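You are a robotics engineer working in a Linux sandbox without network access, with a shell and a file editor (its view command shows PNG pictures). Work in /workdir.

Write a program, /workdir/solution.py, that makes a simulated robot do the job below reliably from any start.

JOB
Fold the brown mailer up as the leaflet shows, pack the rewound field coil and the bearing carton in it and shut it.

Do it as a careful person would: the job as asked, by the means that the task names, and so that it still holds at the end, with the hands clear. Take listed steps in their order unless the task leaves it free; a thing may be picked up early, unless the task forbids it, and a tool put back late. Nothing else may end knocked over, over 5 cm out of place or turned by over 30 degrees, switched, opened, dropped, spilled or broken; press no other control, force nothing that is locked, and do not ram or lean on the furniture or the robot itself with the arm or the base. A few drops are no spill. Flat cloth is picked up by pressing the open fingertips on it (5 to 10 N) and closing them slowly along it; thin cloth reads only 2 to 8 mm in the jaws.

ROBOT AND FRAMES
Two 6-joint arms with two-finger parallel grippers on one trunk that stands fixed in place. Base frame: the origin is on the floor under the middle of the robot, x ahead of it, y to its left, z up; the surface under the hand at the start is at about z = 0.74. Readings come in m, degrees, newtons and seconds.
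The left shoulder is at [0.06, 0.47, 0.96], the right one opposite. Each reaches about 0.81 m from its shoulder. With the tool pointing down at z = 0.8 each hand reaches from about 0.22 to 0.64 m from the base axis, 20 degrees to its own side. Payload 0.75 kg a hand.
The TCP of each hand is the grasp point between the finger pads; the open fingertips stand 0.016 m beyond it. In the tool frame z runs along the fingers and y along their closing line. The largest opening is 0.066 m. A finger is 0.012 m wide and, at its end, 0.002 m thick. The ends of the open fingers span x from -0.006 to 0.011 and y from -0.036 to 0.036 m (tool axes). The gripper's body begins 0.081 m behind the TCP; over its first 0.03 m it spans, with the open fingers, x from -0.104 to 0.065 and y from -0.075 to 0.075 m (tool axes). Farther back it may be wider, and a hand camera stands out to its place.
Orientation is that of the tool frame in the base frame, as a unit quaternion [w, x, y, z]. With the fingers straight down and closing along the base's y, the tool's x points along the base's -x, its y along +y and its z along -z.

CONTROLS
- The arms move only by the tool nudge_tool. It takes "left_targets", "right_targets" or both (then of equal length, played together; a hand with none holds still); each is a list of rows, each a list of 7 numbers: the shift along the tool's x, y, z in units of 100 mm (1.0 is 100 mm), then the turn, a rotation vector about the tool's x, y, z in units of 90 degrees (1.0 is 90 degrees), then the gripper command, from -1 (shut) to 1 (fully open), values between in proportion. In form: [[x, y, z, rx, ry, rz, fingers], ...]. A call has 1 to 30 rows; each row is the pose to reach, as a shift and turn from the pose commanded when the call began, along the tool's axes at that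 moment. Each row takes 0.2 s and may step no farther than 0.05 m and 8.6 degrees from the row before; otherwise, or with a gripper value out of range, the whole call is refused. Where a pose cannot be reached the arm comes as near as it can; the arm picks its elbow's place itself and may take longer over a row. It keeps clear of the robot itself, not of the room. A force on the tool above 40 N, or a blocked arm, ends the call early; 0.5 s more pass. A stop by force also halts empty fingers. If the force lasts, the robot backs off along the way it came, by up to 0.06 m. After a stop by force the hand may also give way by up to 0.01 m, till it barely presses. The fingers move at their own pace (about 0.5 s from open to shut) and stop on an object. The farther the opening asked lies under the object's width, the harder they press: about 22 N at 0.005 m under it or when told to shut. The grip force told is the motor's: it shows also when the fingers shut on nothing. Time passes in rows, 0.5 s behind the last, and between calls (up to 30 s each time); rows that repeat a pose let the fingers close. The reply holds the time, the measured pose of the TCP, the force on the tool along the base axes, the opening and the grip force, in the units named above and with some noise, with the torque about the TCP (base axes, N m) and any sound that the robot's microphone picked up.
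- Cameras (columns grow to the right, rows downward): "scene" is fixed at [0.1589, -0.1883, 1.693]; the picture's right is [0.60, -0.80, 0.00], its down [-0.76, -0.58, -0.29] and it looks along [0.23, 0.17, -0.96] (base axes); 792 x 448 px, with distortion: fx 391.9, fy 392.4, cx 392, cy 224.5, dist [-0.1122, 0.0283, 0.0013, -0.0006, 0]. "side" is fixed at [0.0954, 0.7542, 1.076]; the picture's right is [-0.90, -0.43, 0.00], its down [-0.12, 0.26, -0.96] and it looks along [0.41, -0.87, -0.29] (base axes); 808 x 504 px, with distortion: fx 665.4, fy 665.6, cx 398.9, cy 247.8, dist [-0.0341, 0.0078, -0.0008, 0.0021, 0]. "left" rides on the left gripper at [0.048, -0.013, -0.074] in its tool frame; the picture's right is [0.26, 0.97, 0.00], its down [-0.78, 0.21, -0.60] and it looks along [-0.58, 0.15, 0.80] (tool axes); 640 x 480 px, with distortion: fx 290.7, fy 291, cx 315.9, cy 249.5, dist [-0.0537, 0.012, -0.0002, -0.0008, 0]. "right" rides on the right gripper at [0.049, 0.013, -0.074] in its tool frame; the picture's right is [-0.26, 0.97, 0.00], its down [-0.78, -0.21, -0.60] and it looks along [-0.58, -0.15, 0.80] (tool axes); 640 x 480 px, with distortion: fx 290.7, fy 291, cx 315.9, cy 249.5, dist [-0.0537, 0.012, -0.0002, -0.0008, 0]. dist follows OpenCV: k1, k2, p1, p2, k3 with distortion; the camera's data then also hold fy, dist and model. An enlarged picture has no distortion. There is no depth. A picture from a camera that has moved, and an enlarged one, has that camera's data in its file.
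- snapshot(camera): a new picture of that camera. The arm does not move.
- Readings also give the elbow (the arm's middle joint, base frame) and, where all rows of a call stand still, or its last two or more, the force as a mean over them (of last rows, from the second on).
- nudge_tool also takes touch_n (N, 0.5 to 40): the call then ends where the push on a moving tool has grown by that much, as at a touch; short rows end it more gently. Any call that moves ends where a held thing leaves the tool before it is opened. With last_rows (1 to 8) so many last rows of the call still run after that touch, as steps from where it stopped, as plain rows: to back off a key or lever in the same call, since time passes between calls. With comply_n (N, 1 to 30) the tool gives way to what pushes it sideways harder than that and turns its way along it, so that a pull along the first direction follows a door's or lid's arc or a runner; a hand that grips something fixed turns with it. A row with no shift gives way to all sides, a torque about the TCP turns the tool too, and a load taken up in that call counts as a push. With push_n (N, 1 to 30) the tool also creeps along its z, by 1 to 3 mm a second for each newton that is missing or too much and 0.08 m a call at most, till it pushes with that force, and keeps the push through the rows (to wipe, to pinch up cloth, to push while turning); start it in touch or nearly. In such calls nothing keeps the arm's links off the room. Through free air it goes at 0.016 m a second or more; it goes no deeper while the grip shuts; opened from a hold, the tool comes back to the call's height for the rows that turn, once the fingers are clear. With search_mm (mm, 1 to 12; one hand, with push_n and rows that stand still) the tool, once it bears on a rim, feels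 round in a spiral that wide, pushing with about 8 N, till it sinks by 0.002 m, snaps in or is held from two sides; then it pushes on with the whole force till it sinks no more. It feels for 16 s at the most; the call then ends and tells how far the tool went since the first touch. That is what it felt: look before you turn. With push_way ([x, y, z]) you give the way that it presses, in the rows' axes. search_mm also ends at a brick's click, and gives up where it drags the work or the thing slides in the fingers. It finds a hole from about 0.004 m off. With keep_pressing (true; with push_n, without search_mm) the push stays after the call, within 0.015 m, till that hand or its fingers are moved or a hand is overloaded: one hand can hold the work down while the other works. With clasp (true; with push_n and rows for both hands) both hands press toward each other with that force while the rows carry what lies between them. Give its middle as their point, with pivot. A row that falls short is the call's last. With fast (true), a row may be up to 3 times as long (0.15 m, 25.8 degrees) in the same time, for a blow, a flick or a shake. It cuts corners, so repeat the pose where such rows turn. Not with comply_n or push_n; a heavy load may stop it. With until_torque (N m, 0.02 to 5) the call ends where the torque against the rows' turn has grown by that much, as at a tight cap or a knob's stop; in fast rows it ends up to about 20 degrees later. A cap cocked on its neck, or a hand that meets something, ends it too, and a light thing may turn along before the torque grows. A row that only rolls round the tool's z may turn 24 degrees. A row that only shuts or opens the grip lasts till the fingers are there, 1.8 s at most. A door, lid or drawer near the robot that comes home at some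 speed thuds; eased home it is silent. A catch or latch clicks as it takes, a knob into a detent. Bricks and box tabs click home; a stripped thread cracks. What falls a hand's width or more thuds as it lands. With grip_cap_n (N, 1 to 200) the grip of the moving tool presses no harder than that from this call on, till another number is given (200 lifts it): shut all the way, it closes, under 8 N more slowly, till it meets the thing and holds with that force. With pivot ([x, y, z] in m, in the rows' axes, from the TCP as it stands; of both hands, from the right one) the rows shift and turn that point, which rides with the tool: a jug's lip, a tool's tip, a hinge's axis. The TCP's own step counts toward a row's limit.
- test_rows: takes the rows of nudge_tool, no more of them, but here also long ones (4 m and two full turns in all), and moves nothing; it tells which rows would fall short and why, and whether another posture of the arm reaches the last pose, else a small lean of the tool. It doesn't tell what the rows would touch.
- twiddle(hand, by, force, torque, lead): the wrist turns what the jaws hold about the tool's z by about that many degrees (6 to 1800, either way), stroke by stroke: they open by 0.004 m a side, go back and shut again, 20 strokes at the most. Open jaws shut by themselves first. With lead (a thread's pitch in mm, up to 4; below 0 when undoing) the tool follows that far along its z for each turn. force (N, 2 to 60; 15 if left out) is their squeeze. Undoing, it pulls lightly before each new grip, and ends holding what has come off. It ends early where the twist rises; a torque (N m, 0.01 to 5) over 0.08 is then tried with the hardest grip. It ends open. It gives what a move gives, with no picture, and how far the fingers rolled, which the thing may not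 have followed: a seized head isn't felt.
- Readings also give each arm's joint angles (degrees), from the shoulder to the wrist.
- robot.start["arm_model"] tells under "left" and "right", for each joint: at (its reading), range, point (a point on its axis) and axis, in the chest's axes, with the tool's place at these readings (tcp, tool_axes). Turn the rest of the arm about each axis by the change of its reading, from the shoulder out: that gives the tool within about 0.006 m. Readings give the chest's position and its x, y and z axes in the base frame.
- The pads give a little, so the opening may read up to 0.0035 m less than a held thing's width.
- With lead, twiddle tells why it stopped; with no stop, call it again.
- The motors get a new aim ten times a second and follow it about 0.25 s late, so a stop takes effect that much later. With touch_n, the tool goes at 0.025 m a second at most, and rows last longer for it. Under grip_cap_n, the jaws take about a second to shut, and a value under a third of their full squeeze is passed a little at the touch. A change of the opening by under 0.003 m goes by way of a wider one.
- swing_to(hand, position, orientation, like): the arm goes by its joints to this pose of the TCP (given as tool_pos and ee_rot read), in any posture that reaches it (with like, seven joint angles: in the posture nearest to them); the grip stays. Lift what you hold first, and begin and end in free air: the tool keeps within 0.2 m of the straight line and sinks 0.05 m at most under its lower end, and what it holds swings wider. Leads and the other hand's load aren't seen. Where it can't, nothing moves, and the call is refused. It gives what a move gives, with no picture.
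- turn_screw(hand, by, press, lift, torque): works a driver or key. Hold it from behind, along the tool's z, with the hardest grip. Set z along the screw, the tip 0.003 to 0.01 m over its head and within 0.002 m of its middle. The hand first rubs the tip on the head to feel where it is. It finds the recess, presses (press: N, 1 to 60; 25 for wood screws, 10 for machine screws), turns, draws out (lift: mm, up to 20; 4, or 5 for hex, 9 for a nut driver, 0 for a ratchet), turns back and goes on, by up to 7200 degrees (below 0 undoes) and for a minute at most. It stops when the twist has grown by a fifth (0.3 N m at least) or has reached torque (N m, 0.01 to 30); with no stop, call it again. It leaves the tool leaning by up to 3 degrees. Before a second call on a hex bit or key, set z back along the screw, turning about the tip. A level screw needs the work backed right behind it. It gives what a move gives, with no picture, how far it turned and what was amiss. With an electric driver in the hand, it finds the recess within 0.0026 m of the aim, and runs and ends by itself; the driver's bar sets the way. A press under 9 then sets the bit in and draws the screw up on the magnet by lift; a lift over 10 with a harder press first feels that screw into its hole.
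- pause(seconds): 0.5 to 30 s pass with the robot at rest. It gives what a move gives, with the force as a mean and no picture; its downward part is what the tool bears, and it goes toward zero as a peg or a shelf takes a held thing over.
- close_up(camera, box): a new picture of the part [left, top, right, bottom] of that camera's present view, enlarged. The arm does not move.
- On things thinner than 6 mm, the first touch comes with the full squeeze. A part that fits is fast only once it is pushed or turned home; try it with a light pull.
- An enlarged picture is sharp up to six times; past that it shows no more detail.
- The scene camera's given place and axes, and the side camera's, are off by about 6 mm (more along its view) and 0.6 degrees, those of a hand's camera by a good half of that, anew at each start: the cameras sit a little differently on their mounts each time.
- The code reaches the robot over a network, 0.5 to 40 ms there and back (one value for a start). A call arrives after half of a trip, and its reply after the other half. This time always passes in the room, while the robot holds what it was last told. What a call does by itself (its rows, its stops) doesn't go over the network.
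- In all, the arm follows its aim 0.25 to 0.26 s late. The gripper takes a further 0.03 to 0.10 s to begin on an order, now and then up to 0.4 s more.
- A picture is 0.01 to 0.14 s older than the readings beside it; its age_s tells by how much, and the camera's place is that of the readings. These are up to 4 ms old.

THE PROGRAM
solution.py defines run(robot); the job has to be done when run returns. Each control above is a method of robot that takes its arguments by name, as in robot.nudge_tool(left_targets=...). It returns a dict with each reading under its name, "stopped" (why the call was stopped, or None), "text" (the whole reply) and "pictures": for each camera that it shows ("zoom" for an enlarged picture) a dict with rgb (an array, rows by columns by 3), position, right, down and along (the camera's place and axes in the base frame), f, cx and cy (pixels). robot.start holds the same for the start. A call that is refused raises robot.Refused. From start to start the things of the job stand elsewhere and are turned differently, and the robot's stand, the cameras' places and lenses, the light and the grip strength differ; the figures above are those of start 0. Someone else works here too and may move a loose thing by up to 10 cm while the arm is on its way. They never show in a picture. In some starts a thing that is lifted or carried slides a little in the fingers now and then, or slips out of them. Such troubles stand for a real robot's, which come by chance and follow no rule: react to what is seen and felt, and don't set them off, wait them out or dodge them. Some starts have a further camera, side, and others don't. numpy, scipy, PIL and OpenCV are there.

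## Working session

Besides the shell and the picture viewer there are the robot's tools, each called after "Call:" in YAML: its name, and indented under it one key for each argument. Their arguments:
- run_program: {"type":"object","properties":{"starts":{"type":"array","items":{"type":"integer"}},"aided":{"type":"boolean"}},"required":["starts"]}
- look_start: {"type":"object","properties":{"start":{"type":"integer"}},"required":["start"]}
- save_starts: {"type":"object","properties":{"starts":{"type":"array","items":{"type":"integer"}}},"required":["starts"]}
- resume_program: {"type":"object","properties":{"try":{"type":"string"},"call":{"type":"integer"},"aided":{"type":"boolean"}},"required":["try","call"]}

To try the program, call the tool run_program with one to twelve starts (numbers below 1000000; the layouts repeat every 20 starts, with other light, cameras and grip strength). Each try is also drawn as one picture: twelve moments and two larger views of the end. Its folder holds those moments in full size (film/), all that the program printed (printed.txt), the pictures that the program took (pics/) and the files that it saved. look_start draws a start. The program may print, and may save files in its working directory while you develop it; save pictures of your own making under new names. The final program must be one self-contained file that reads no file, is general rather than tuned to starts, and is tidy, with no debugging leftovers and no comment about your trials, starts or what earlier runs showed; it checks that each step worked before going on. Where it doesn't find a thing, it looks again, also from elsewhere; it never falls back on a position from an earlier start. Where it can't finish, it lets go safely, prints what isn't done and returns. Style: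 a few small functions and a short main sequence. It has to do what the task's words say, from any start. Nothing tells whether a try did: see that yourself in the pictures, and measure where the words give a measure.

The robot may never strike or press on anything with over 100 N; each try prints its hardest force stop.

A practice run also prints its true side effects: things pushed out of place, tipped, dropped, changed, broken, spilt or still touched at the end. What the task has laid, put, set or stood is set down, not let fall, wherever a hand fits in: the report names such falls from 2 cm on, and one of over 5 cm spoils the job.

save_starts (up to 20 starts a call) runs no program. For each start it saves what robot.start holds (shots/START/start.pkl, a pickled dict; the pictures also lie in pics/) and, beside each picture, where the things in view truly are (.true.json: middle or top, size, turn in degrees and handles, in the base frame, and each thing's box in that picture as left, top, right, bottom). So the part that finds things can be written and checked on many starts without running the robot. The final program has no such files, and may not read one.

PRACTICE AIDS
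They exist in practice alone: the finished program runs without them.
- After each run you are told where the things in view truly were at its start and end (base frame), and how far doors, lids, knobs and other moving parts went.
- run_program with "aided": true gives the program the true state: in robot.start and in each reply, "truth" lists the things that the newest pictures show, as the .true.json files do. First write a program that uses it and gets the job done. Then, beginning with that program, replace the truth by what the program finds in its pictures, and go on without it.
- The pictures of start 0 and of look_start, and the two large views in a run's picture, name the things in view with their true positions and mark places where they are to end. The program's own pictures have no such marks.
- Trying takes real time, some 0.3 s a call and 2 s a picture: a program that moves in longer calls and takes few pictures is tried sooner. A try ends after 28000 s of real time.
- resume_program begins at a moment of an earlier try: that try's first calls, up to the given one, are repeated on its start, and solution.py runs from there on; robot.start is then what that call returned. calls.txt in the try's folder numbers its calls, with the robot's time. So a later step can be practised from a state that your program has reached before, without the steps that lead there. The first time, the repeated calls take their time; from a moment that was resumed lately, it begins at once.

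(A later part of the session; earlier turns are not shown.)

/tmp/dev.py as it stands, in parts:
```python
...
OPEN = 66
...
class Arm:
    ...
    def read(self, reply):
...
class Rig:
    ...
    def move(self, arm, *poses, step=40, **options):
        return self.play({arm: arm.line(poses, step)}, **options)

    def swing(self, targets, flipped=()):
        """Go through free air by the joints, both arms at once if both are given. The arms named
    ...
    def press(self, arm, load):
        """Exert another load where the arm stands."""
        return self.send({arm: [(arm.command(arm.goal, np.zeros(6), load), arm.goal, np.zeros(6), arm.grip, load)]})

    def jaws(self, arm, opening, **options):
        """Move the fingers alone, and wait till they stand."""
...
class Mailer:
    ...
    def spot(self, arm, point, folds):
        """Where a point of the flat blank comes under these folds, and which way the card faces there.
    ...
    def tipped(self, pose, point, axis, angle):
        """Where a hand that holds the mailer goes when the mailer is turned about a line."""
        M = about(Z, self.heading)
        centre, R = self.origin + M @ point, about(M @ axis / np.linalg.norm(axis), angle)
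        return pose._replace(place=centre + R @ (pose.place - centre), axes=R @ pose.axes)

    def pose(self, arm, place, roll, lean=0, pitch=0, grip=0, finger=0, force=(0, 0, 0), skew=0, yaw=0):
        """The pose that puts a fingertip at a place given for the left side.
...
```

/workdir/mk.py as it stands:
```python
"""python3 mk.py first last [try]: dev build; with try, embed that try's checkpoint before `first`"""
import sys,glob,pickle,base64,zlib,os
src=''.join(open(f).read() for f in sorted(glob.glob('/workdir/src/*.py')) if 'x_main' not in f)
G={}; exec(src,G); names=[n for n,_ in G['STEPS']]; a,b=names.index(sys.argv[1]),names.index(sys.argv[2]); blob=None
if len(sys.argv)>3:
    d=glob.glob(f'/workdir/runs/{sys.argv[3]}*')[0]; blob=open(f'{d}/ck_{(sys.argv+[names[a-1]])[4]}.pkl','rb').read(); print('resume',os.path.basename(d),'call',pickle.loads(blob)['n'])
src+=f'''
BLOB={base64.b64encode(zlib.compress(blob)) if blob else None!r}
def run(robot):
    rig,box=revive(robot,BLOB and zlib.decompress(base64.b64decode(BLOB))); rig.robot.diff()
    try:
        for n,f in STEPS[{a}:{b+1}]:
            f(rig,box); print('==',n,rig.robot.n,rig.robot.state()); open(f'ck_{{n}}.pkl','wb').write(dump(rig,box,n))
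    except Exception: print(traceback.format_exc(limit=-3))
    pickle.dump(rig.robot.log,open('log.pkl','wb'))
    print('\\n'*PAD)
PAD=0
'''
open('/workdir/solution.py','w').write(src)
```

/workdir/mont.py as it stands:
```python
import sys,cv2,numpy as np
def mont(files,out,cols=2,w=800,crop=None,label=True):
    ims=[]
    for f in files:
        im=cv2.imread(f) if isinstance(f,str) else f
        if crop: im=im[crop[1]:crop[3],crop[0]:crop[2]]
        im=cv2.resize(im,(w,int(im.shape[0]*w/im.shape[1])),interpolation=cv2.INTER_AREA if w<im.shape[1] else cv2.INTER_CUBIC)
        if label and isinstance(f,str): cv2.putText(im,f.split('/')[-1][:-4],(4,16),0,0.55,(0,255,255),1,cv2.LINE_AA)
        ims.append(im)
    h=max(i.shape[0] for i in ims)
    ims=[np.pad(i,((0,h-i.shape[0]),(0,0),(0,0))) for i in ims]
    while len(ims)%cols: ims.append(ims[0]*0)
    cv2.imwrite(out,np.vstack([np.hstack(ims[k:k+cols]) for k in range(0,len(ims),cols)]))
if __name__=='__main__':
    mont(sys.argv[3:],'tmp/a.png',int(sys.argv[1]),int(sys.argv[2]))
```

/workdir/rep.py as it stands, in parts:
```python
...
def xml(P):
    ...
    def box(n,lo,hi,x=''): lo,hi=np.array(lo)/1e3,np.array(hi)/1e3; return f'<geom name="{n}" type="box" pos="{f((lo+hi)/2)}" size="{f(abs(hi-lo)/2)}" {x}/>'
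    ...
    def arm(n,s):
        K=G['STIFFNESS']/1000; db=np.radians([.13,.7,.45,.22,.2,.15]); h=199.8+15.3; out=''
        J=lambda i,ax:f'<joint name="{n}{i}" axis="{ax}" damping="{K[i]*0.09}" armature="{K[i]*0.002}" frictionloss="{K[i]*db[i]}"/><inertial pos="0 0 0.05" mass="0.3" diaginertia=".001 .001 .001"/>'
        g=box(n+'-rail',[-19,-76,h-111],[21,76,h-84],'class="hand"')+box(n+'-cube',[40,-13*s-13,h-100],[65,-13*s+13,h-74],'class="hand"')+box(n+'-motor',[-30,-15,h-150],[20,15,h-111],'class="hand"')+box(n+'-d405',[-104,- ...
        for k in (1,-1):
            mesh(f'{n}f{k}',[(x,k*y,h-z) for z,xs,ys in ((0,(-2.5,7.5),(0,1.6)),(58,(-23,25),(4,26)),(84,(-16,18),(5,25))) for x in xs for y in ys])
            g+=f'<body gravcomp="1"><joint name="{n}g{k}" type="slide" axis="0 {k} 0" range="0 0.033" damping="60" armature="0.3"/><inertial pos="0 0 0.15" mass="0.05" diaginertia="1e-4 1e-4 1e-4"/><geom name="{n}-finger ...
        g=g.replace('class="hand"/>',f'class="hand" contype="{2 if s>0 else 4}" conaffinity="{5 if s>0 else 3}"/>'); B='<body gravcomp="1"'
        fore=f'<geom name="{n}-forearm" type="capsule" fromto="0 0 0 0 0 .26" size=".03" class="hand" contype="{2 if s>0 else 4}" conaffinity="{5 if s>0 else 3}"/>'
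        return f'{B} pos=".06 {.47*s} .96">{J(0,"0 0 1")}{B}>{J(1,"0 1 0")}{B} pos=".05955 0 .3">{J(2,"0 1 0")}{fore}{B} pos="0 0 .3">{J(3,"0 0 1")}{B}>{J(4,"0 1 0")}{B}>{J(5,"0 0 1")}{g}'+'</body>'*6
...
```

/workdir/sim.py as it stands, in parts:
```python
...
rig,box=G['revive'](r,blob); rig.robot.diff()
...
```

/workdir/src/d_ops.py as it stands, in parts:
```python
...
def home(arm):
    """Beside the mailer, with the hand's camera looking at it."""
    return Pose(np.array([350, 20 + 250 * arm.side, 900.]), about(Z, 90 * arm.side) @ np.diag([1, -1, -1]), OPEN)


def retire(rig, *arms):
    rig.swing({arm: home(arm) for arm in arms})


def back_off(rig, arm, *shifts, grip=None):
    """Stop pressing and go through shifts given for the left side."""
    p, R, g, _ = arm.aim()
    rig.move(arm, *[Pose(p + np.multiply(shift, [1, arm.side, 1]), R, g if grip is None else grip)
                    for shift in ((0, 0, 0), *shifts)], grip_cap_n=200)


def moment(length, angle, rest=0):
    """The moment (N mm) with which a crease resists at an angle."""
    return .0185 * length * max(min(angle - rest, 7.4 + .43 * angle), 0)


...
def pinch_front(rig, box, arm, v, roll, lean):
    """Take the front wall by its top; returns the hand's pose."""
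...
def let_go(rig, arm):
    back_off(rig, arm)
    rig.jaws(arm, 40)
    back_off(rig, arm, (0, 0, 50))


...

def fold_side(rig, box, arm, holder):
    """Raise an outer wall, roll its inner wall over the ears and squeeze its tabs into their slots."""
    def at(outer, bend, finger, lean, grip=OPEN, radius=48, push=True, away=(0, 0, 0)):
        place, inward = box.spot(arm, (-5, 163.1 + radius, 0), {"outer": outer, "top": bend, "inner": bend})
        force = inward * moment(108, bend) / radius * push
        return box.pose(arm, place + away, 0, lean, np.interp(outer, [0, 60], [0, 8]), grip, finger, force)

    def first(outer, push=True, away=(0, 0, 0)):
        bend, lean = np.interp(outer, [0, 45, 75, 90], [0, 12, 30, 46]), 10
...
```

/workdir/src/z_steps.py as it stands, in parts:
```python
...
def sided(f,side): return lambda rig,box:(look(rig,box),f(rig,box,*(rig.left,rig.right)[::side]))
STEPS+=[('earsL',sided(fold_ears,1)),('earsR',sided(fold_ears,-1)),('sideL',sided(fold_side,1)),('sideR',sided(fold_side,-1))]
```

View /workdir/tmp/a.png

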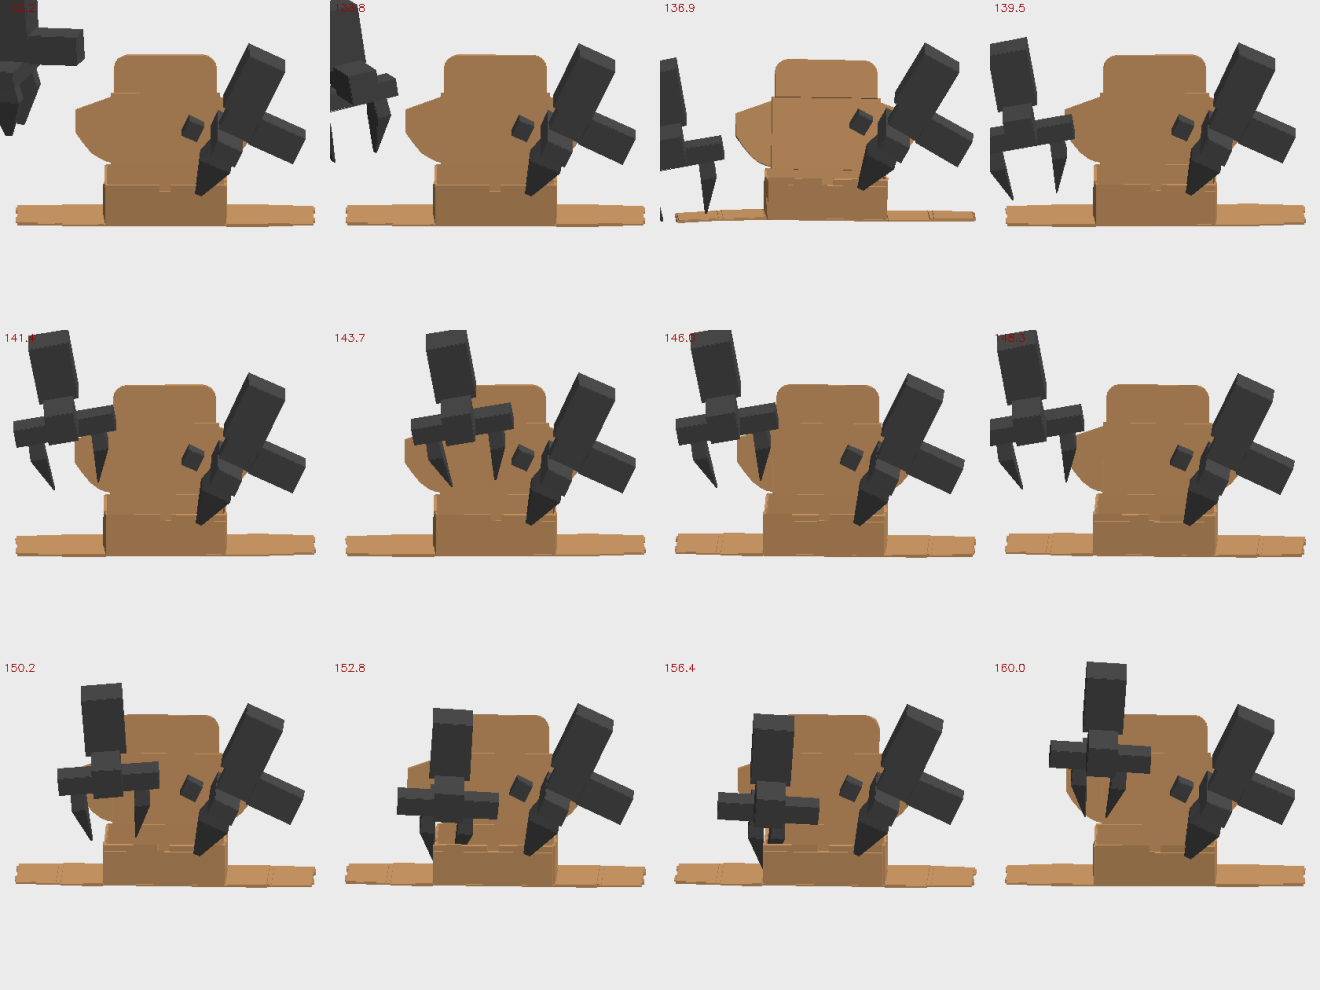

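```bash
cd /workdir && python3 - <<'E'
s=open('src/d_ops.py').read()
a=s.index('def fold_side')
s=s[:a]+'''def on_inner_wall(box, arm, outer, bend, off=0):
    """A spot on the inner wall's outer face, and the force that holds the creases there."""
    place, inward = box.spot(arm, (-12, 210, -off), {"outer": outer, "top": bend, "inner": bend})
    return place, inward * moment(108, bend) / 47


def bear_down(rig, arm, held):
    rig.move(arm, held, rest=True)
    rig.press(arm, np.r_[-12 * Z, 0, 0, 0])


def start_side(rig, box, arm, holder):
    """Tip the mailer, get a finger under one side, and curl that side up."""
    def at(outer, push=1, away=(0, 0, 0)):
        place, force = on_inner_wall(box, arm, outer, np.interp(outer, [0, 45, 75, 90], [0, 12, 30, 50]), 2)
        place = place + np.interp(outer, [22, 55], [1, 0]) * np.array([0, 5, -9]) + away
        return box.pose(arm, place, 0, 42, 3, force=push * force)
    held = pinch_front(rig, box, holder, 50, 270, 25)
    rig.swing({arm: at(22, 0, (0, 40, 50))}, [arm])
    rig.move(arm, at(22, 0, (0, 40, 0)), free=True)
    tilted = box.tipped(held, (-56, -226 * arm.side, 0), (arm.side, -.5, 0), 9.5)
    rig.move(holder, tilted)
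    rig.move(arm, at(22, 0, (0, 8, 0)), step=12)
    bear_down(rig, holder, held)
    for part in np.array_split(np.linspace(24, 90, 18), 3):
        rig.move(arm, *[at(a) for a in part])
    rig.move(arm, *[at(a, 0) for a in np.linspace(84, 42, 7)], at(42, 0, (0, 25, 50)))


def fold_side(rig, box, arm, holder):
    """Roll the inner wall over the ears, and squeeze it against the outer wall till its tabs are home."""
    def at(outer, bend, push=1, away=(0, 0, 0)):
        place, force = on_inner_wall(box, arm, outer, bend)
        grip = min(OPEN, 95 - place[1] + np.interp(bend, [50, 60, 80, 90], [15, 1, 0, -3])) if bend > 50 else OPEN
        force = force if bend < 55 else np.array([0, -2.5, -1.5])
        return box.pose(arm, place + away, 0, np.interp(bend, [30, 70], [10, -4]), 8, grip, 1, push * force)
    rig.swing({arm: at(44, 18, 0, (0, 20, 50))})
    rig.move(arm, at(44, 18, 0, (0, 15, 0)), free=True)
    rig.move(arm, *[at(a, b) for a, b in np.linspace((50, 22), (90, 46), 8)])
    for part in np.array_split(np.linspace(50, 90, 12), 4):
        rig.move(arm, *[at(90, bend) for bend in part])
    rig.jaws(arm, 0)
    back_off(rig, arm)
    rig.jaws(arm, 30)
    back_off(rig, arm, (0, 0, 80))
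    let_go(rig, holder)
    retire(rig, arm, holder)
'''
open('src/d_ops.py','w').write(s)
s=open('src/z_steps.py').read()
s=s.replace("('sideL',sided(fold_side,1)),('sideR',sided(fold_side,-1))","('curlL',sided(start_side,1)),('sideL',sided(fold_side,1)),('curlR',sided(start_side,-1)),('sideR',sided(fold_side,-1))")
open('src/z_steps.py','w').write(s)
s=open('rep.py').read()
s=s.replace('''friction="{P["mu"]}" contype''','''condim="4" friction="{P["mu"]} 0.003" contype''')
open('rep.py','w').write(s)
E
python3 sim.py curlL sideL film=2 "views=((180,15),)" span=.5 rng=24,-16| cut -c1-600
```

```text
46 t129 R26 tip(-60,-50,105.9) e(0.3,-0.0,0.0) op50.0 | at=(336,40,0,h0,t0)
47 t130 R3 tip(-60,-50,50.9) e(0.2,-0.0,0.0) op50.0 | 
48 t131 R2 tip(-60,-50,51.0) e(0.4,0.3,0.2) op2.7 | F=86 B=83 lo=-1 at=(337,40,1,h-1,t0)
49 t132 R2 tip(-60,-49,51.1) e(-0.1,0.8,0.2) op2.6 | lw=0
50 t136 L19 tip(-12,244,92.4) e(-0.1,0.0,-0.0) op-1.0 | L=0 T=-1 lfe=87 ro=1 at=(335,42,1,h-1,t0)
51 t137 L3 tip(-11,244,42.6) e(0.6,-0.0,0.2) op-1.0 | lo=-2 at=(334,43,1,h-1,t1)
52 t138 R2 tip(-65,-60,75.0) e(-0.2,-0.5,-0.8) op2.7 | F=78 B=82 L=-1 ro=6 rt=1 ri=1 at=(328,39,24,h3,t11)
53 t139 L3 tip(-8,217,41.5) e(3.6,5.4,-0.8) op-1.1 | F=79 lo=-1 lt=-1 li=-1 ro=5 at=(331,35,23,h2,t10)
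54 t140 R3 tip(-62,-52,53.1) e(-1.1,-1.7,2.2) op2.6 | F=89 lo=11 lt=10 li=10 ro=-1 rt=0 ri=0 at=(330,40,2,h2,t1)
55 t141 R1 tip(-60,-54,50.9) e(0.1,-4.1,0.1) op2.7 | F=91 lo=0 lt=0 li=0 ro=0 at=(330,38,0,h2,t0)
56 t142 L6 tip(-12,166,89.4) e(-0.2,-1.0,0.5) op-1.0 | F=92 at=(330,35,0,h2,t0)
57 t144 L6 tip(-13,99,109.7) e(-1.2,-1.2,0.1) op-1.0 | 
58 t146 L6 tip(-12,43,62.1) e(-0.2,1.9,-2.0) op-1.0 | 
59 t148 L9 tip(-12,195,136.2) e(-0.1,-0.0,-0.1) op-1.0 | rw=0
== curlL 25s q4>3 F=92 B=82 L=-1 T=-1 lfe=87 lbe=89 rfe=88 rbe=89 at=(330,35,0,h2,t0) 
    front / R-f1 14.8; front r / R-f1 16.2; front / R-f-1 19.8; front r / R-f-1 8.8; L inner / L-f1 2.6
60 t152 L16 tip(-11,204,141.5) e(0.1,0.2,-0.1) op66.0 | at=(331,35,0,h2,t0)
61 t153 L3 tip(-11,199,91.5) e(0.1,0.2,-0.0) op66.0 | at=(331,35,0,h3,t0)
62 t155 L8 tip(-12,76,65.2) e(-0.5,1.1,-1.3) op66.0 | T=0
63 t156 L3 tip(-19,66,49.6) e(-6.6,-6.0,-0.2) op55.5 | 
64 t157 L3 tip(-18,69,35.1) e(-5.9,-5.7,-0.2) op42.1 | lfe=92
65 t158 L3 tip(-17,76,23.7) e(-4.4,-5.2,-0.1) op27.3 | lfe=91 at=(332,34,0,h3,t0)
66 t160 L3 tip(-15,84,17.8) e(-2.6,-3.9,-0.0) op7.1 | F=90 B=83 L=0 lfe=96 at=(333,34,1,h3,t0)
67 t160 L2 tip(-11,90,17.6) e(1.6,1.7,-0.2) op2.6 | F=91 B=82 L=-1 lfe=89 at=(335,34,0,h2,t0)
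68 t161 L2 tip(-9,91,17.7) e(2.7,2.6,-0.2) op2.5 | lfe=88 at=(336,35,0,h1,t0)
69 t162 L1 tip(-8,93,17.5) e(4.3,4.2,-0.3) op2.6 | lfe=87 at=(336,36,0,h1,t0)
70 t163 L2 tip(-13,89,17.8) e(-0.9,0.2,-0.1) op30.0 | F=90 B=83 L=0 at=(336,38,1,h0,t0)
71 t164 L4 tip(-12,88,97.7) e(-0.0,-0.0,-0.1) op30.0 | F=84 lo=-1 at=(336,43,1,h-0,t0)
72 t165 R1 tip(-57,-39,54.8) e(-0.7,3.8,3.9) op2.7 | F=86 ro=1 at=(336,44,1,h-1,t0)
73 t166 R2 tip(-56,-41,52.4) e(0.6,1.9,1.5) op40.0 | lo=0 ro=0
74 t167 R3 tip(-56,-43,100.8) e(0.1,0.0,-0.0) op40.0 | B=82
75 t173 L26 tip(30,236,144.7) e(-0.0,0.1,-0.0) op66.0 R26 tip(8,-268,144.7) e(-0.0,-0.0,0.0) op66.0 | 
== sideL 24s q4>1 F=86 B=82 lfe=87 lbe=89 rfe=88 rbe=89 at=(336,44,1,h-1,t0) 
    front / R-f1 12.0; front r / R-f1 20.7; front / R-f-1 24.3; front r / R-f-1 11.2; L front ear / L-f-1 21.4; L front ear / L-f1 21.6
```

View /workdir/tmp/a.png

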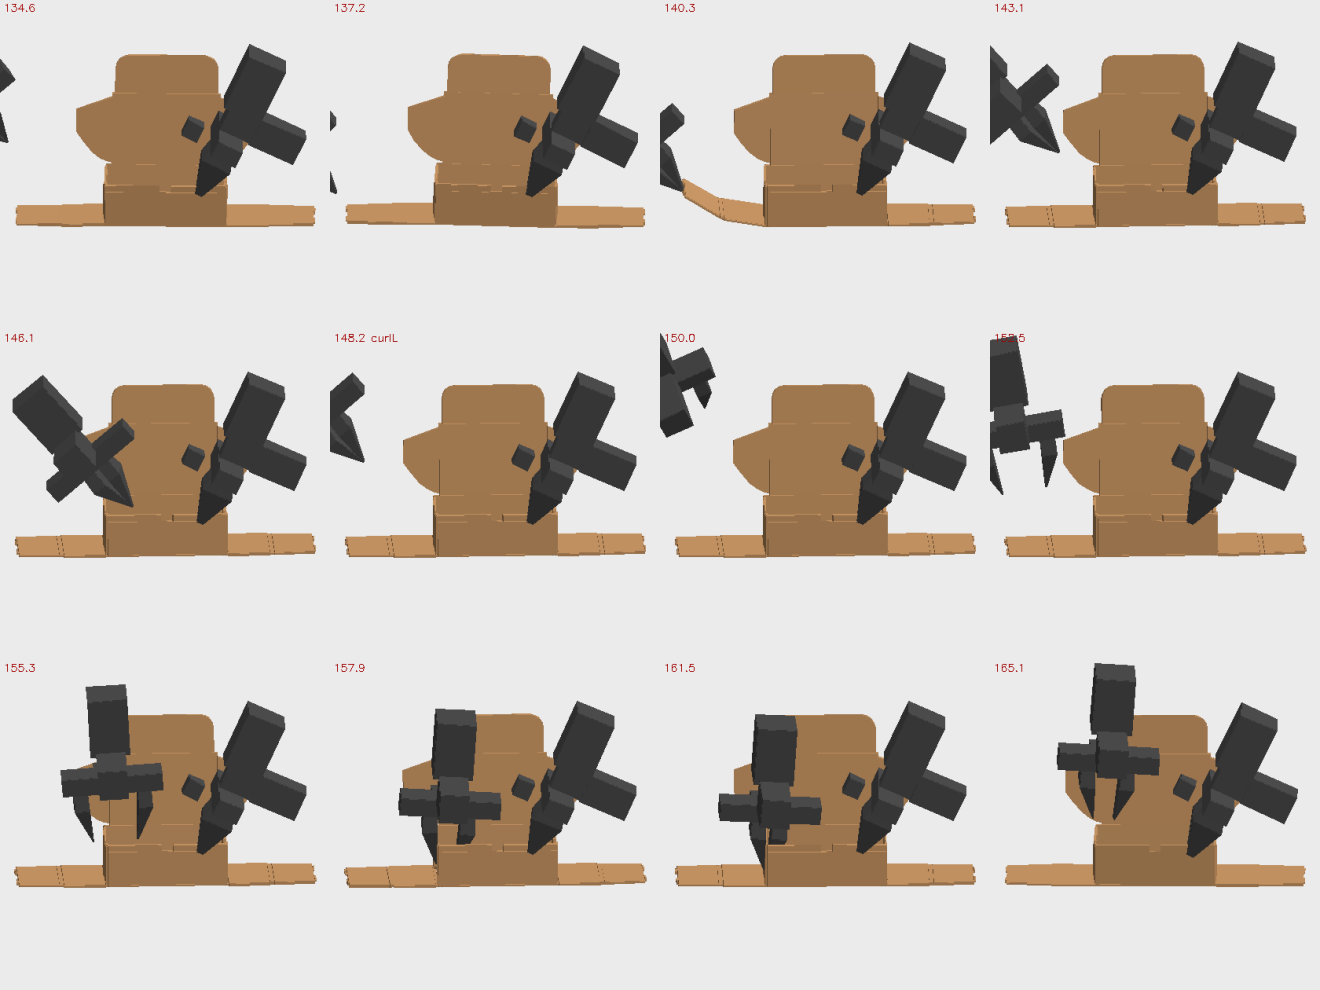

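```bash
cd /workdir && ls && wc -l src/*.py sim.py mk.py vis0.py
```

```text
__pycache__
kin.py
last.sh
mk.py
mont.py
old
pics
rep.py
runs
shots
sim.py
solution.py
src
start0
tmp
vis0.py
  278 src/a_arm.py
   82 src/b_box.py
  245 src/d_ops.py
   67 src/y_dev.py
   20 src/z_steps.py
   21 sim.py
   19 mk.py
   60 vis0.py
  792 total
```

```bash
cd /workdir && cat src/a_arm.py src/b_box.py
```

```text
"""Fold the brown mailer, pack the field coil and the bearing carton in it, and shut it.

Lengths are in mm. The mailer's frame has its origin under the middle of the floor panel, u toward
the lid, v to the left and z up. Moves are written for the left hand and mirrored for the right.
"""
from collections import namedtuple

import cv2
import numpy as np
from scipy.ndimage import map_coordinates
from scipy.optimize import least_squares
from scipy.spatial.transform import Rotation

rad = np.radians
X, Y, Z = np.eye(3)


class Trouble(Exception):
    """A step that could not be done."""


def turn(vector):
    return Rotation.from_rotvec(vector).as_matrix()


def rotvec(matrix):
    return Rotation.from_matrix(matrix).as_rotvec()


def about(axis, degrees):
    return turn(np.multiply(axis, rad(degrees)))


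def cos(degrees):
    return np.cos(rad(degrees))


def sin(degrees):
    return np.sin(rad(degrees))


# ---------------------------------------------------------------- arms

UPPER_ARM, FOREARM, HAND = np.array([59.55, 0, 300]), 300, 199.8
LIMITS = rad([[-175, -104, 2, -175, -105, -175], [175, 70, 178, 175, 126, 175]])
STIFFNESS = 1000 * np.array([43, 265, 227, 10.4, 60, 10.4])
TIP = np.array([2.5, 0, 15.3])
OPEN = 66
MIDDLE = np.array([350, 0, 850])

# A tool's place and axes, the jaws' opening, and the force and torque that the tool is to exert there.
Pose = namedtuple("Pose", "place axes grip load", defaults=[np.zeros(6)])


def chain(side, q):
    """The tool's place and axes, and each joint's place and axis."""
    shoulder = np.array([60, 470 * side, 960])
    waist = turn(Z * q[0])
    upper = waist @ turn(Y * q[1])
    fore = upper @ turn(Y * q[2])
    rolled = fore @ turn(Z * q[3])
    tool = rolled @ turn(Y * q[4]) @ turn(Z * q[5])
    elbow = shoulder + upper @ UPPER_ARM
    wrist = elbow + fore[:, 2] * FOREARM
    places = np.array([shoulder, shoulder, elbow, wrist, wrist, wrist])
    axes = np.array([Z, waist[:, 1], waist[:, 1], fore[:, 2], rolled[:, 1], tool[:, 2]])
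    return wrist + tool[:, 2] * HAND, tool, places, axes


def forward(side, q):
    return chain(side, q)[:2]


def jacobian(side, q):
    p, _, places, axes = chain(side, q)
    return np.vstack([np.cross(axes, p - places).T, axes.T])


def inverse(side, p, R, near):
    """The joint angles for a pose; of the wrist's two postures, the one nearer to `near`."""
    w = p - R[:, 2] * HAND - [60, 470 * side, 960]
    upper, kink = np.linalg.norm(UPPER_ARM), np.arctan2(UPPER_ARM[0], UPPER_ARM[2])
    bend = np.arccos(np.clip((w @ w - upper ** 2 - FOREARM ** 2) / (2 * upper * FOREARM), -1, 1))
    waist = np.arctan2(w[1], w[0])
    lift = np.arctan2(np.hypot(*w[:2]), w[2]) - np.arctan2(FOREARM * np.sin(bend), upper + FOREARM * np.cos(bend))
    W = (turn(Z * waist) @ turn(Y * (lift + bend))).T @ R
    postures = [np.array([waist, lift - kink, bend + kink, np.arctan2(s * W[1, 2], s * W[0, 2]),
                          s * np.arccos(np.clip(W[2, 2], -1, 1)), np.arctan2(s * W[2, 1], -s * W[2, 0])]) for s in (1, -1)]
    return min(postures, key=lambda q: np.linalg.norm(q - near))


def gap(a, b):
    """Shift and turn that lead from pose b to pose a."""
    return np.r_[a[0] - b[0], rotvec(a[1] @ b[1].T)]


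class Arm:
    """One arm, with a running estimate of how its soft joints trail their commands.

    The estimate holds the error of the remembered command (6 numbers), each joint's friction
    band (6) and steady lag (6), and what the arm's weight adds to lag (3) and band (2).
    """

    def __init__(self, name, reply):
        self.name, self.side = name, 1 if name == "left" else -1
        self.offset, self.way, self.grip = np.zeros(6), np.zeros(6), OPEN
        self.state = np.r_[np.zeros(6), rad([.15, .7, .45, .25, .2, .2]), np.zeros(11)]
        self.doubt = np.diag(rad([0] * 6 + [.06, .2, .15, .1, .1, .1, .05, .2, .15, .05, .1, .05,
                                            .5, .3, .2, .2, .2]) ** 2)
        self.read(reply)
        self.restart()

    def read(self, reply):
        q = rad(np.delete(reply[self.name + "_joint angles"], 2)) * [self.side * -1, 1, 1, self.side * -1, 1, self.side * -1]
        told = (1000 * np.array(reply[self.name + "_tool_pos"]),
                Rotation.from_quat(np.roll(reply[self.name + "_ee_rot"], -1)).as_matrix())
        weight = np.array([10] * 3 + [1000] * 3)
        self.q = q + np.linalg.lstsq(np.vstack([jacobian(self.side, q) * weight[:, None], 2000 * np.eye(6)]),
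                                     np.r_[gap(told, forward(self.side, q)) * weight, np.zeros(6)], rcond=None)[0]
        self.opening = 1000 * reply[self.name + "_opening"]

    def restart(self):
        """Take up from where the arm stands, as the robot does after a stop."""
        self.goal, self.sent, self.load = self.q.copy(), forward(self.side, self.q), np.zeros(6)
        self.doubt[:6], self.doubt[:, :6] = 0, 0
        self.doubt[:6, :6] = np.diag([4] * 3 + [.01] * 3) ** 2

    def lag_terms(self, q, way):
        p, R, places, axes = chain(self.side, q)
        lever = -np.cross(axes, p - 120 * R[:, 2] - places)[:, 2] / [1, 500, 300, 1, 80, 1]
        weight = np.zeros((6, 5))
        weight[[1, 2, 4], [0, 1, 2]] = lever[[1, 2, 4]]
        weight[[1, 2], [3, 4]] = way[1:3] * (1 - abs(lever[1:3]))
        return np.hstack([-np.diag(way), np.eye(6), weight])

    def command(self, q, way, load):
        """Joint command under which the arm comes to q and exerts this load there."""
        return q - self.lag_terms(q, way) @ self.state[6:] + jacobian(self.side, q).T @ load / STIFFNESS

    def learn(self, before):
        """Kalman update from a stop in free air."""
        moved = ((abs(self.q - before) > rad(.1)) | ((self.goal - self.q) * self.way > 0)) & (self.way != 0)
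        here, J = forward(self.side, self.q), jacobian(self.side, self.q)
        carry = np.eye(6)
        carry[:3, 3:] = np.cross(here[0] - MIDDLE, np.eye(3))
        H = np.hstack([carry, J @ self.lag_terms(self.q, self.way)])
        noise = J * (rad([.05, .12, .1, .12, .1, .12]) * np.where(moved, 1, 8)) ** 2 @ J.T
        self.doubt += np.diag(rad([0] * 6 + [.005] * 6 + [.01, .03, .03, .02, .02, .02] + [0] * 5) ** 2)
        gain = self.doubt @ H.T @ np.linalg.inv(H @ self.doubt @ H.T + noise + np.diag([.2] * 3 + [.001] * 3) ** 2)
        self.state += gain @ (gap(here, self.sent) - H @ self.state)
        self.doubt -= gain @ H @ self.doubt
        fix = carry @ self.state[:6]
        self.sent = self.sent[0] + fix[:3], turn(fix[3:]) @ self.sent[1]
        self.state[:6] = 0

    def joints(self, pose, near):
        q = inverse(self.side, *pose[:2], near) - self.offset
        if (q < LIMITS[0]).any() or (q > LIMITS[1]).any():
            raise Trouble(f"a place is out of the {self.name} arm's reach")
        return q

    def actual(self):
        return Pose(*forward(self.side, self.q + self.offset), self.grip, self.load)

    def aim(self):
        return Pose(*forward(self.side, self.goal + self.offset), self.grip, self.load)

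    def line(self, poses, step):
        """Joint rows along straight lines through the poses."""
        rows, q, (p0, R0, _, f0) = [], self.goal, self.aim()
        for p, R, g, f in poses:
            w = rotvec(R0.T @ R)
            n = max(1, int(np.ceil(max(np.linalg.norm(p - p0) / step, np.linalg.norm(w) / rad(7.5)) - .01)))
            for t in np.arange(1, n + 1) / n:
                q = self.joints((p0 + (p - p0) * t, R0 @ turn(w * t)), q)
                rows.append((q, g, f0 + (f - f0) * t))
            p0, R0, f0 = p, R, f
        return rows


class Rig:
    """Both arms: turns lists of poses into calls of the robot."""

    def __init__(self, robot):
        self.robot, self.reply = robot, robot.start
        self.left, self.right = Arm("left", robot.start), Arm("right", robot.start)

    def take(self, reply):
        self.reply = reply
        self.left.read(reply)
        self.right.read(reply)

    def send(self, plans, **options):
        """Play rows of (command, goal, way, grip, load), cut up into the steps that the robot takes."""
        rows, last = [], {arm: inverse(arm.side, *arm.sent, arm.goal) for arm in plans}
        for k in range(max(map(len, plans.values()))):
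            row = {arm: plan[min(k, len(plan) - 1)] for arm, plan in plans.items()}
            steps = [gap(forward(arm.side, row[arm][0]), forward(arm.side, last[arm])) for arm in plans]
            n = max(1, *(int(np.ceil(max(np.linalg.norm(s[:3]) / 46, np.linalg.norm(s[3:]) / rad(8.1)))) for s in steps))
            rows += [{arm: (last[arm] + (row[arm][0] - last[arm]) * j / n, *row[arm][1:]) for arm in plans}
                     for j in range(1, n + 1)]
            last = {arm: row[arm][0] for arm in plans}
        for first in range(0, len(rows), 30):
            targets = {arm.name + "_targets": [] for arm in plans}
            for arm in plans:
                p0, R0 = arm.sent
                for row in rows[first:first + 30]:
                    command, arm.goal, arm.way, arm.grip, arm.load = row[arm]
                    p, R = arm.sent = forward(arm.side, command)
                    targets[arm.name + "_targets"].append(
                        np.r_[R0.T @ (p - p0) / 100, rotvec(R0.T @ R) / rad(90), min(2 * arm.grip / OPEN - 1, 1)].tolist())
            self.take(self.robot.nudge_tool(**targets, **options))
            short = [why for key, why in self.reply.items() if "out of reach" in key]
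            if short or self.reply["stopped"]:
                for arm in plans:
                    arm.restart()
                if short:
                    raise Trouble(f"a move fell short: {short[0]}")
                return False
        return True

    def play(self, paths, rest=False, free=False, **options):
        """Follow joint rows. rest: end with the joints' friction unloaded; free: the path ends in
        free air, where lag can be learned."""
        plans = {}
        for arm, rows in paths.items():
            way, mark, plans[arm] = arm.way, arm.q, []
            for q, grip, load in rows + rows[-1:] * free:
                moves = abs(q - mark) > rad(.04)
                way, mark = np.where(moves, np.sign(q - mark), way), np.where(moves, q, mark)
                plans[arm].append((arm.command(q, way, load), q, way, grip, load))
            if rest:
                plans[arm].append((arm.command(q, 0 * way, load), q, 0 * way, grip, load))
        before = {arm: arm.q for arm in paths}
        done = self.send(plans, **options)
        for arm in paths if done and free else ():
            arm.learn(before[arm])
        return done

    def move(self, arm, *poses, step=40, **options):
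        return self.play({arm: arm.line(poses, step)}, **options)

    def swing(self, targets, flipped=()):
        """Go through free air by the joints, both arms at once if both are given. The arms named
        in `flipped` end with the wrist bent upward."""
        paths = {}
        for arm, pose in targets.items():
            q = arm.joints(pose, np.eye(6)[4] * (-999 if arm in flipped else 999))
            steps = jacobian(arm.side, (q + arm.goal) / 2) @ (q - arm.goal)
            n = 1 + int(max(np.linalg.norm(steps[:3]) / 42, np.linalg.norm(steps[3:]) / rad(7.4)))
            paths[arm] = [(arm.goal + (q - arm.goal) * k / n, pose.grip, pose.load) for k in range(1, n + 1)]
        return self.play(paths, free=True, grip_cap_n=200)

    def reach(self, arm, *poses, within=.8, step=40):
        """Move through free air and trim the last pose until the arm truly stands there."""
        self.move(arm, *poses, step=step, free=True)
        for _ in range(3):
            if np.linalg.norm(arm.actual()[0] - poses[-1][0]) < within:
                break
            self.move(arm, poses[-1], free=True)

    def press(self, arm, load):
        """Exert another load where the arm stands."""
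        return self.send({arm: [(arm.command(arm.goal, np.zeros(6), load), arm.goal, np.zeros(6), arm.grip, load)]})

    def jaws(self, arm, opening, **options):
        """Move the fingers alone, and wait till they stand."""
        for _ in range(4):
            before = arm.opening
            self.take(self.robot.nudge_tool(**{arm.name + "_targets": [[0] * 6 + [2 * opening / OPEN - 1]] * 2}, **options))
            arm.grip = opening
            if self.reply["stopped"]:
                arm.restart()
            if abs(arm.opening - before) < .5 or abs(arm.opening - opening) < 1:
                break

    def wait(self, seconds):
        self.take(self.robot.pause(seconds=seconds))


# ---------------------------------------------------------------- the mailer

CARD = 3
EAR = [(59.6, 90), (118, 90), (116, 116.7), (101, 142), (63.5, 142), (59.6, 139)]
WING = [(123, 82), (222.5, 82), (203.5, 136), (169, 136), (153, 125), (138, 112), (128.5, 99.5), (124.5, 90)]
TUCK = [(228.6, 77.5), (266, 77.5), (274, 76), (280.4, 71.5), (284.9, 65), (286.5, 57)]


def band(u0, u1, v0, v1):
    return [(u0, v0), (u1, v0), (u1, v1), (u0, v1)]


def die_cut():
    """Each panel's parent, a point on its crease, the crease's axis and its outline on the flat blank."""
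    panels = {"floor": (None, (0, 0), X, band(-56.5, 56.5, -93.3, 93.3)),
              "front": ("floor", (-56.5, 0), Y, band(-119.5, -56.5, -90, 90)),
              "back": ("floor", (56.5, 0), -Y, band(56.5, 119.5, -90, 90)),
              "lid": ("back", (119.5, 0), -Y, band(119.5, 228.6, -82, 82)),
              "tuck": ("lid", (228.6, 0), -Y, [(u, -v) for u, v in TUCK] + TUCK[::-1])}
    for name, s in ("left ", 1), ("right ", -1):
        for part, parent, v, outline in (
                ("front ear", "front", 90, [(-u, v) for u, v in EAR[::-1]]), ("back ear", "back", 90, EAR),
                ("wing", "lid", 82, WING), ("outer", "floor", 93.3, band(-58, 58, 93.3, 156.3)),
                ("top", name + "outer", 156.3, band(-54, 54, 156.3, 163.1)),
                ("inner", name + "top", 163.1, [(-54, 163.1), (54, 163.1), (51, 224.2), (-51, 224.2)])):
            panels[name + part] = parent, (0, s * v), s * X, [(a, s * b) for a, b in outline[::s]]
    return panels


PANELS = die_cut()


def unfold(folds, R=np.eye(3), p=np.zeros(3)):
    """For each panel, the turn and shift that carry it from the flat blank to its place."""
    frames = {None: (R, p)}
    for name, (parent, point, axis, _) in PANELS.items():
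        R, p = frames[parent]
        folded = R @ about(axis, folds[name])
        frames[name] = folded, p + (R - folded) @ np.r_[point, CARD / 2]
    return frames


class Mailer:
    """Where the mailer lies and how far each crease is folded (degrees)."""

    def __init__(self, origin, heading):
        self.origin, self.heading, self.folds = np.array(origin, float), heading, dict.fromkeys(PANELS, 0.)

    def frames(self):
        return unfold(self.folds, about(Z, self.heading), self.origin)

    def fold(self, arm, part):
        return self.folds[part if part in PANELS else f"{arm.name} {part}"]

    def spot(self, arm, point, folds):
        """Where a point of the flat blank comes under these folds, and which way the card faces there.

        The point lies on the last panel named, and is given for the left side."""
        names = [part if part in PANELS else "left " + part for part in folds]
        present = {name: self.folds[name.replace("left", arm.name)] for name in PANELS}
        R, p = unfold(present | dict(zip(names, folds.values())))[names[-1]]
        return R @ point + p, R[:, 2]

    def tipped(self, pose, point, axis, angle):
        """Where a hand that holds the mailer goes when the mailer is turned about a line."""
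        M = about(Z, self.heading)
        centre, R = self.origin + M @ point, about(M @ axis / np.linalg.norm(axis), angle)
        return pose._replace(place=centre + R @ (pose.place - centre), axes=R @ pose.axes)

    def pose(self, arm, place, roll, lean=0, pitch=0, grip=0, finger=0, force=(0, 0, 0), skew=0, yaw=0):
        """The pose that puts a fingertip at a place given for the left side.

        The hand, pointing down, has its camera at the bearing `roll` from u; then it leans
        toward its own side and pitches toward the robot. finger: 1 or -1 along the left
        tool's y, or 0 for midway between both.
        """
        s, M = arm.side, about(Z, self.heading)
        R = M @ about(Z, s * yaw) @ about(Y, -pitch) @ about(X, -s * lean) @ about(Z, s * roll) @ np.diag([1, -1, -1]) @ about(Y, skew)
        tip, force = R @ (TIP + Y * s * finger * grip / 2), M @ np.multiply(force, [1, s, 1])
        return Pose(self.origin + M @ np.multiply(place, [1, s, 1]) - tip, R, grip, np.r_[force, np.cross(tip, force)])
```

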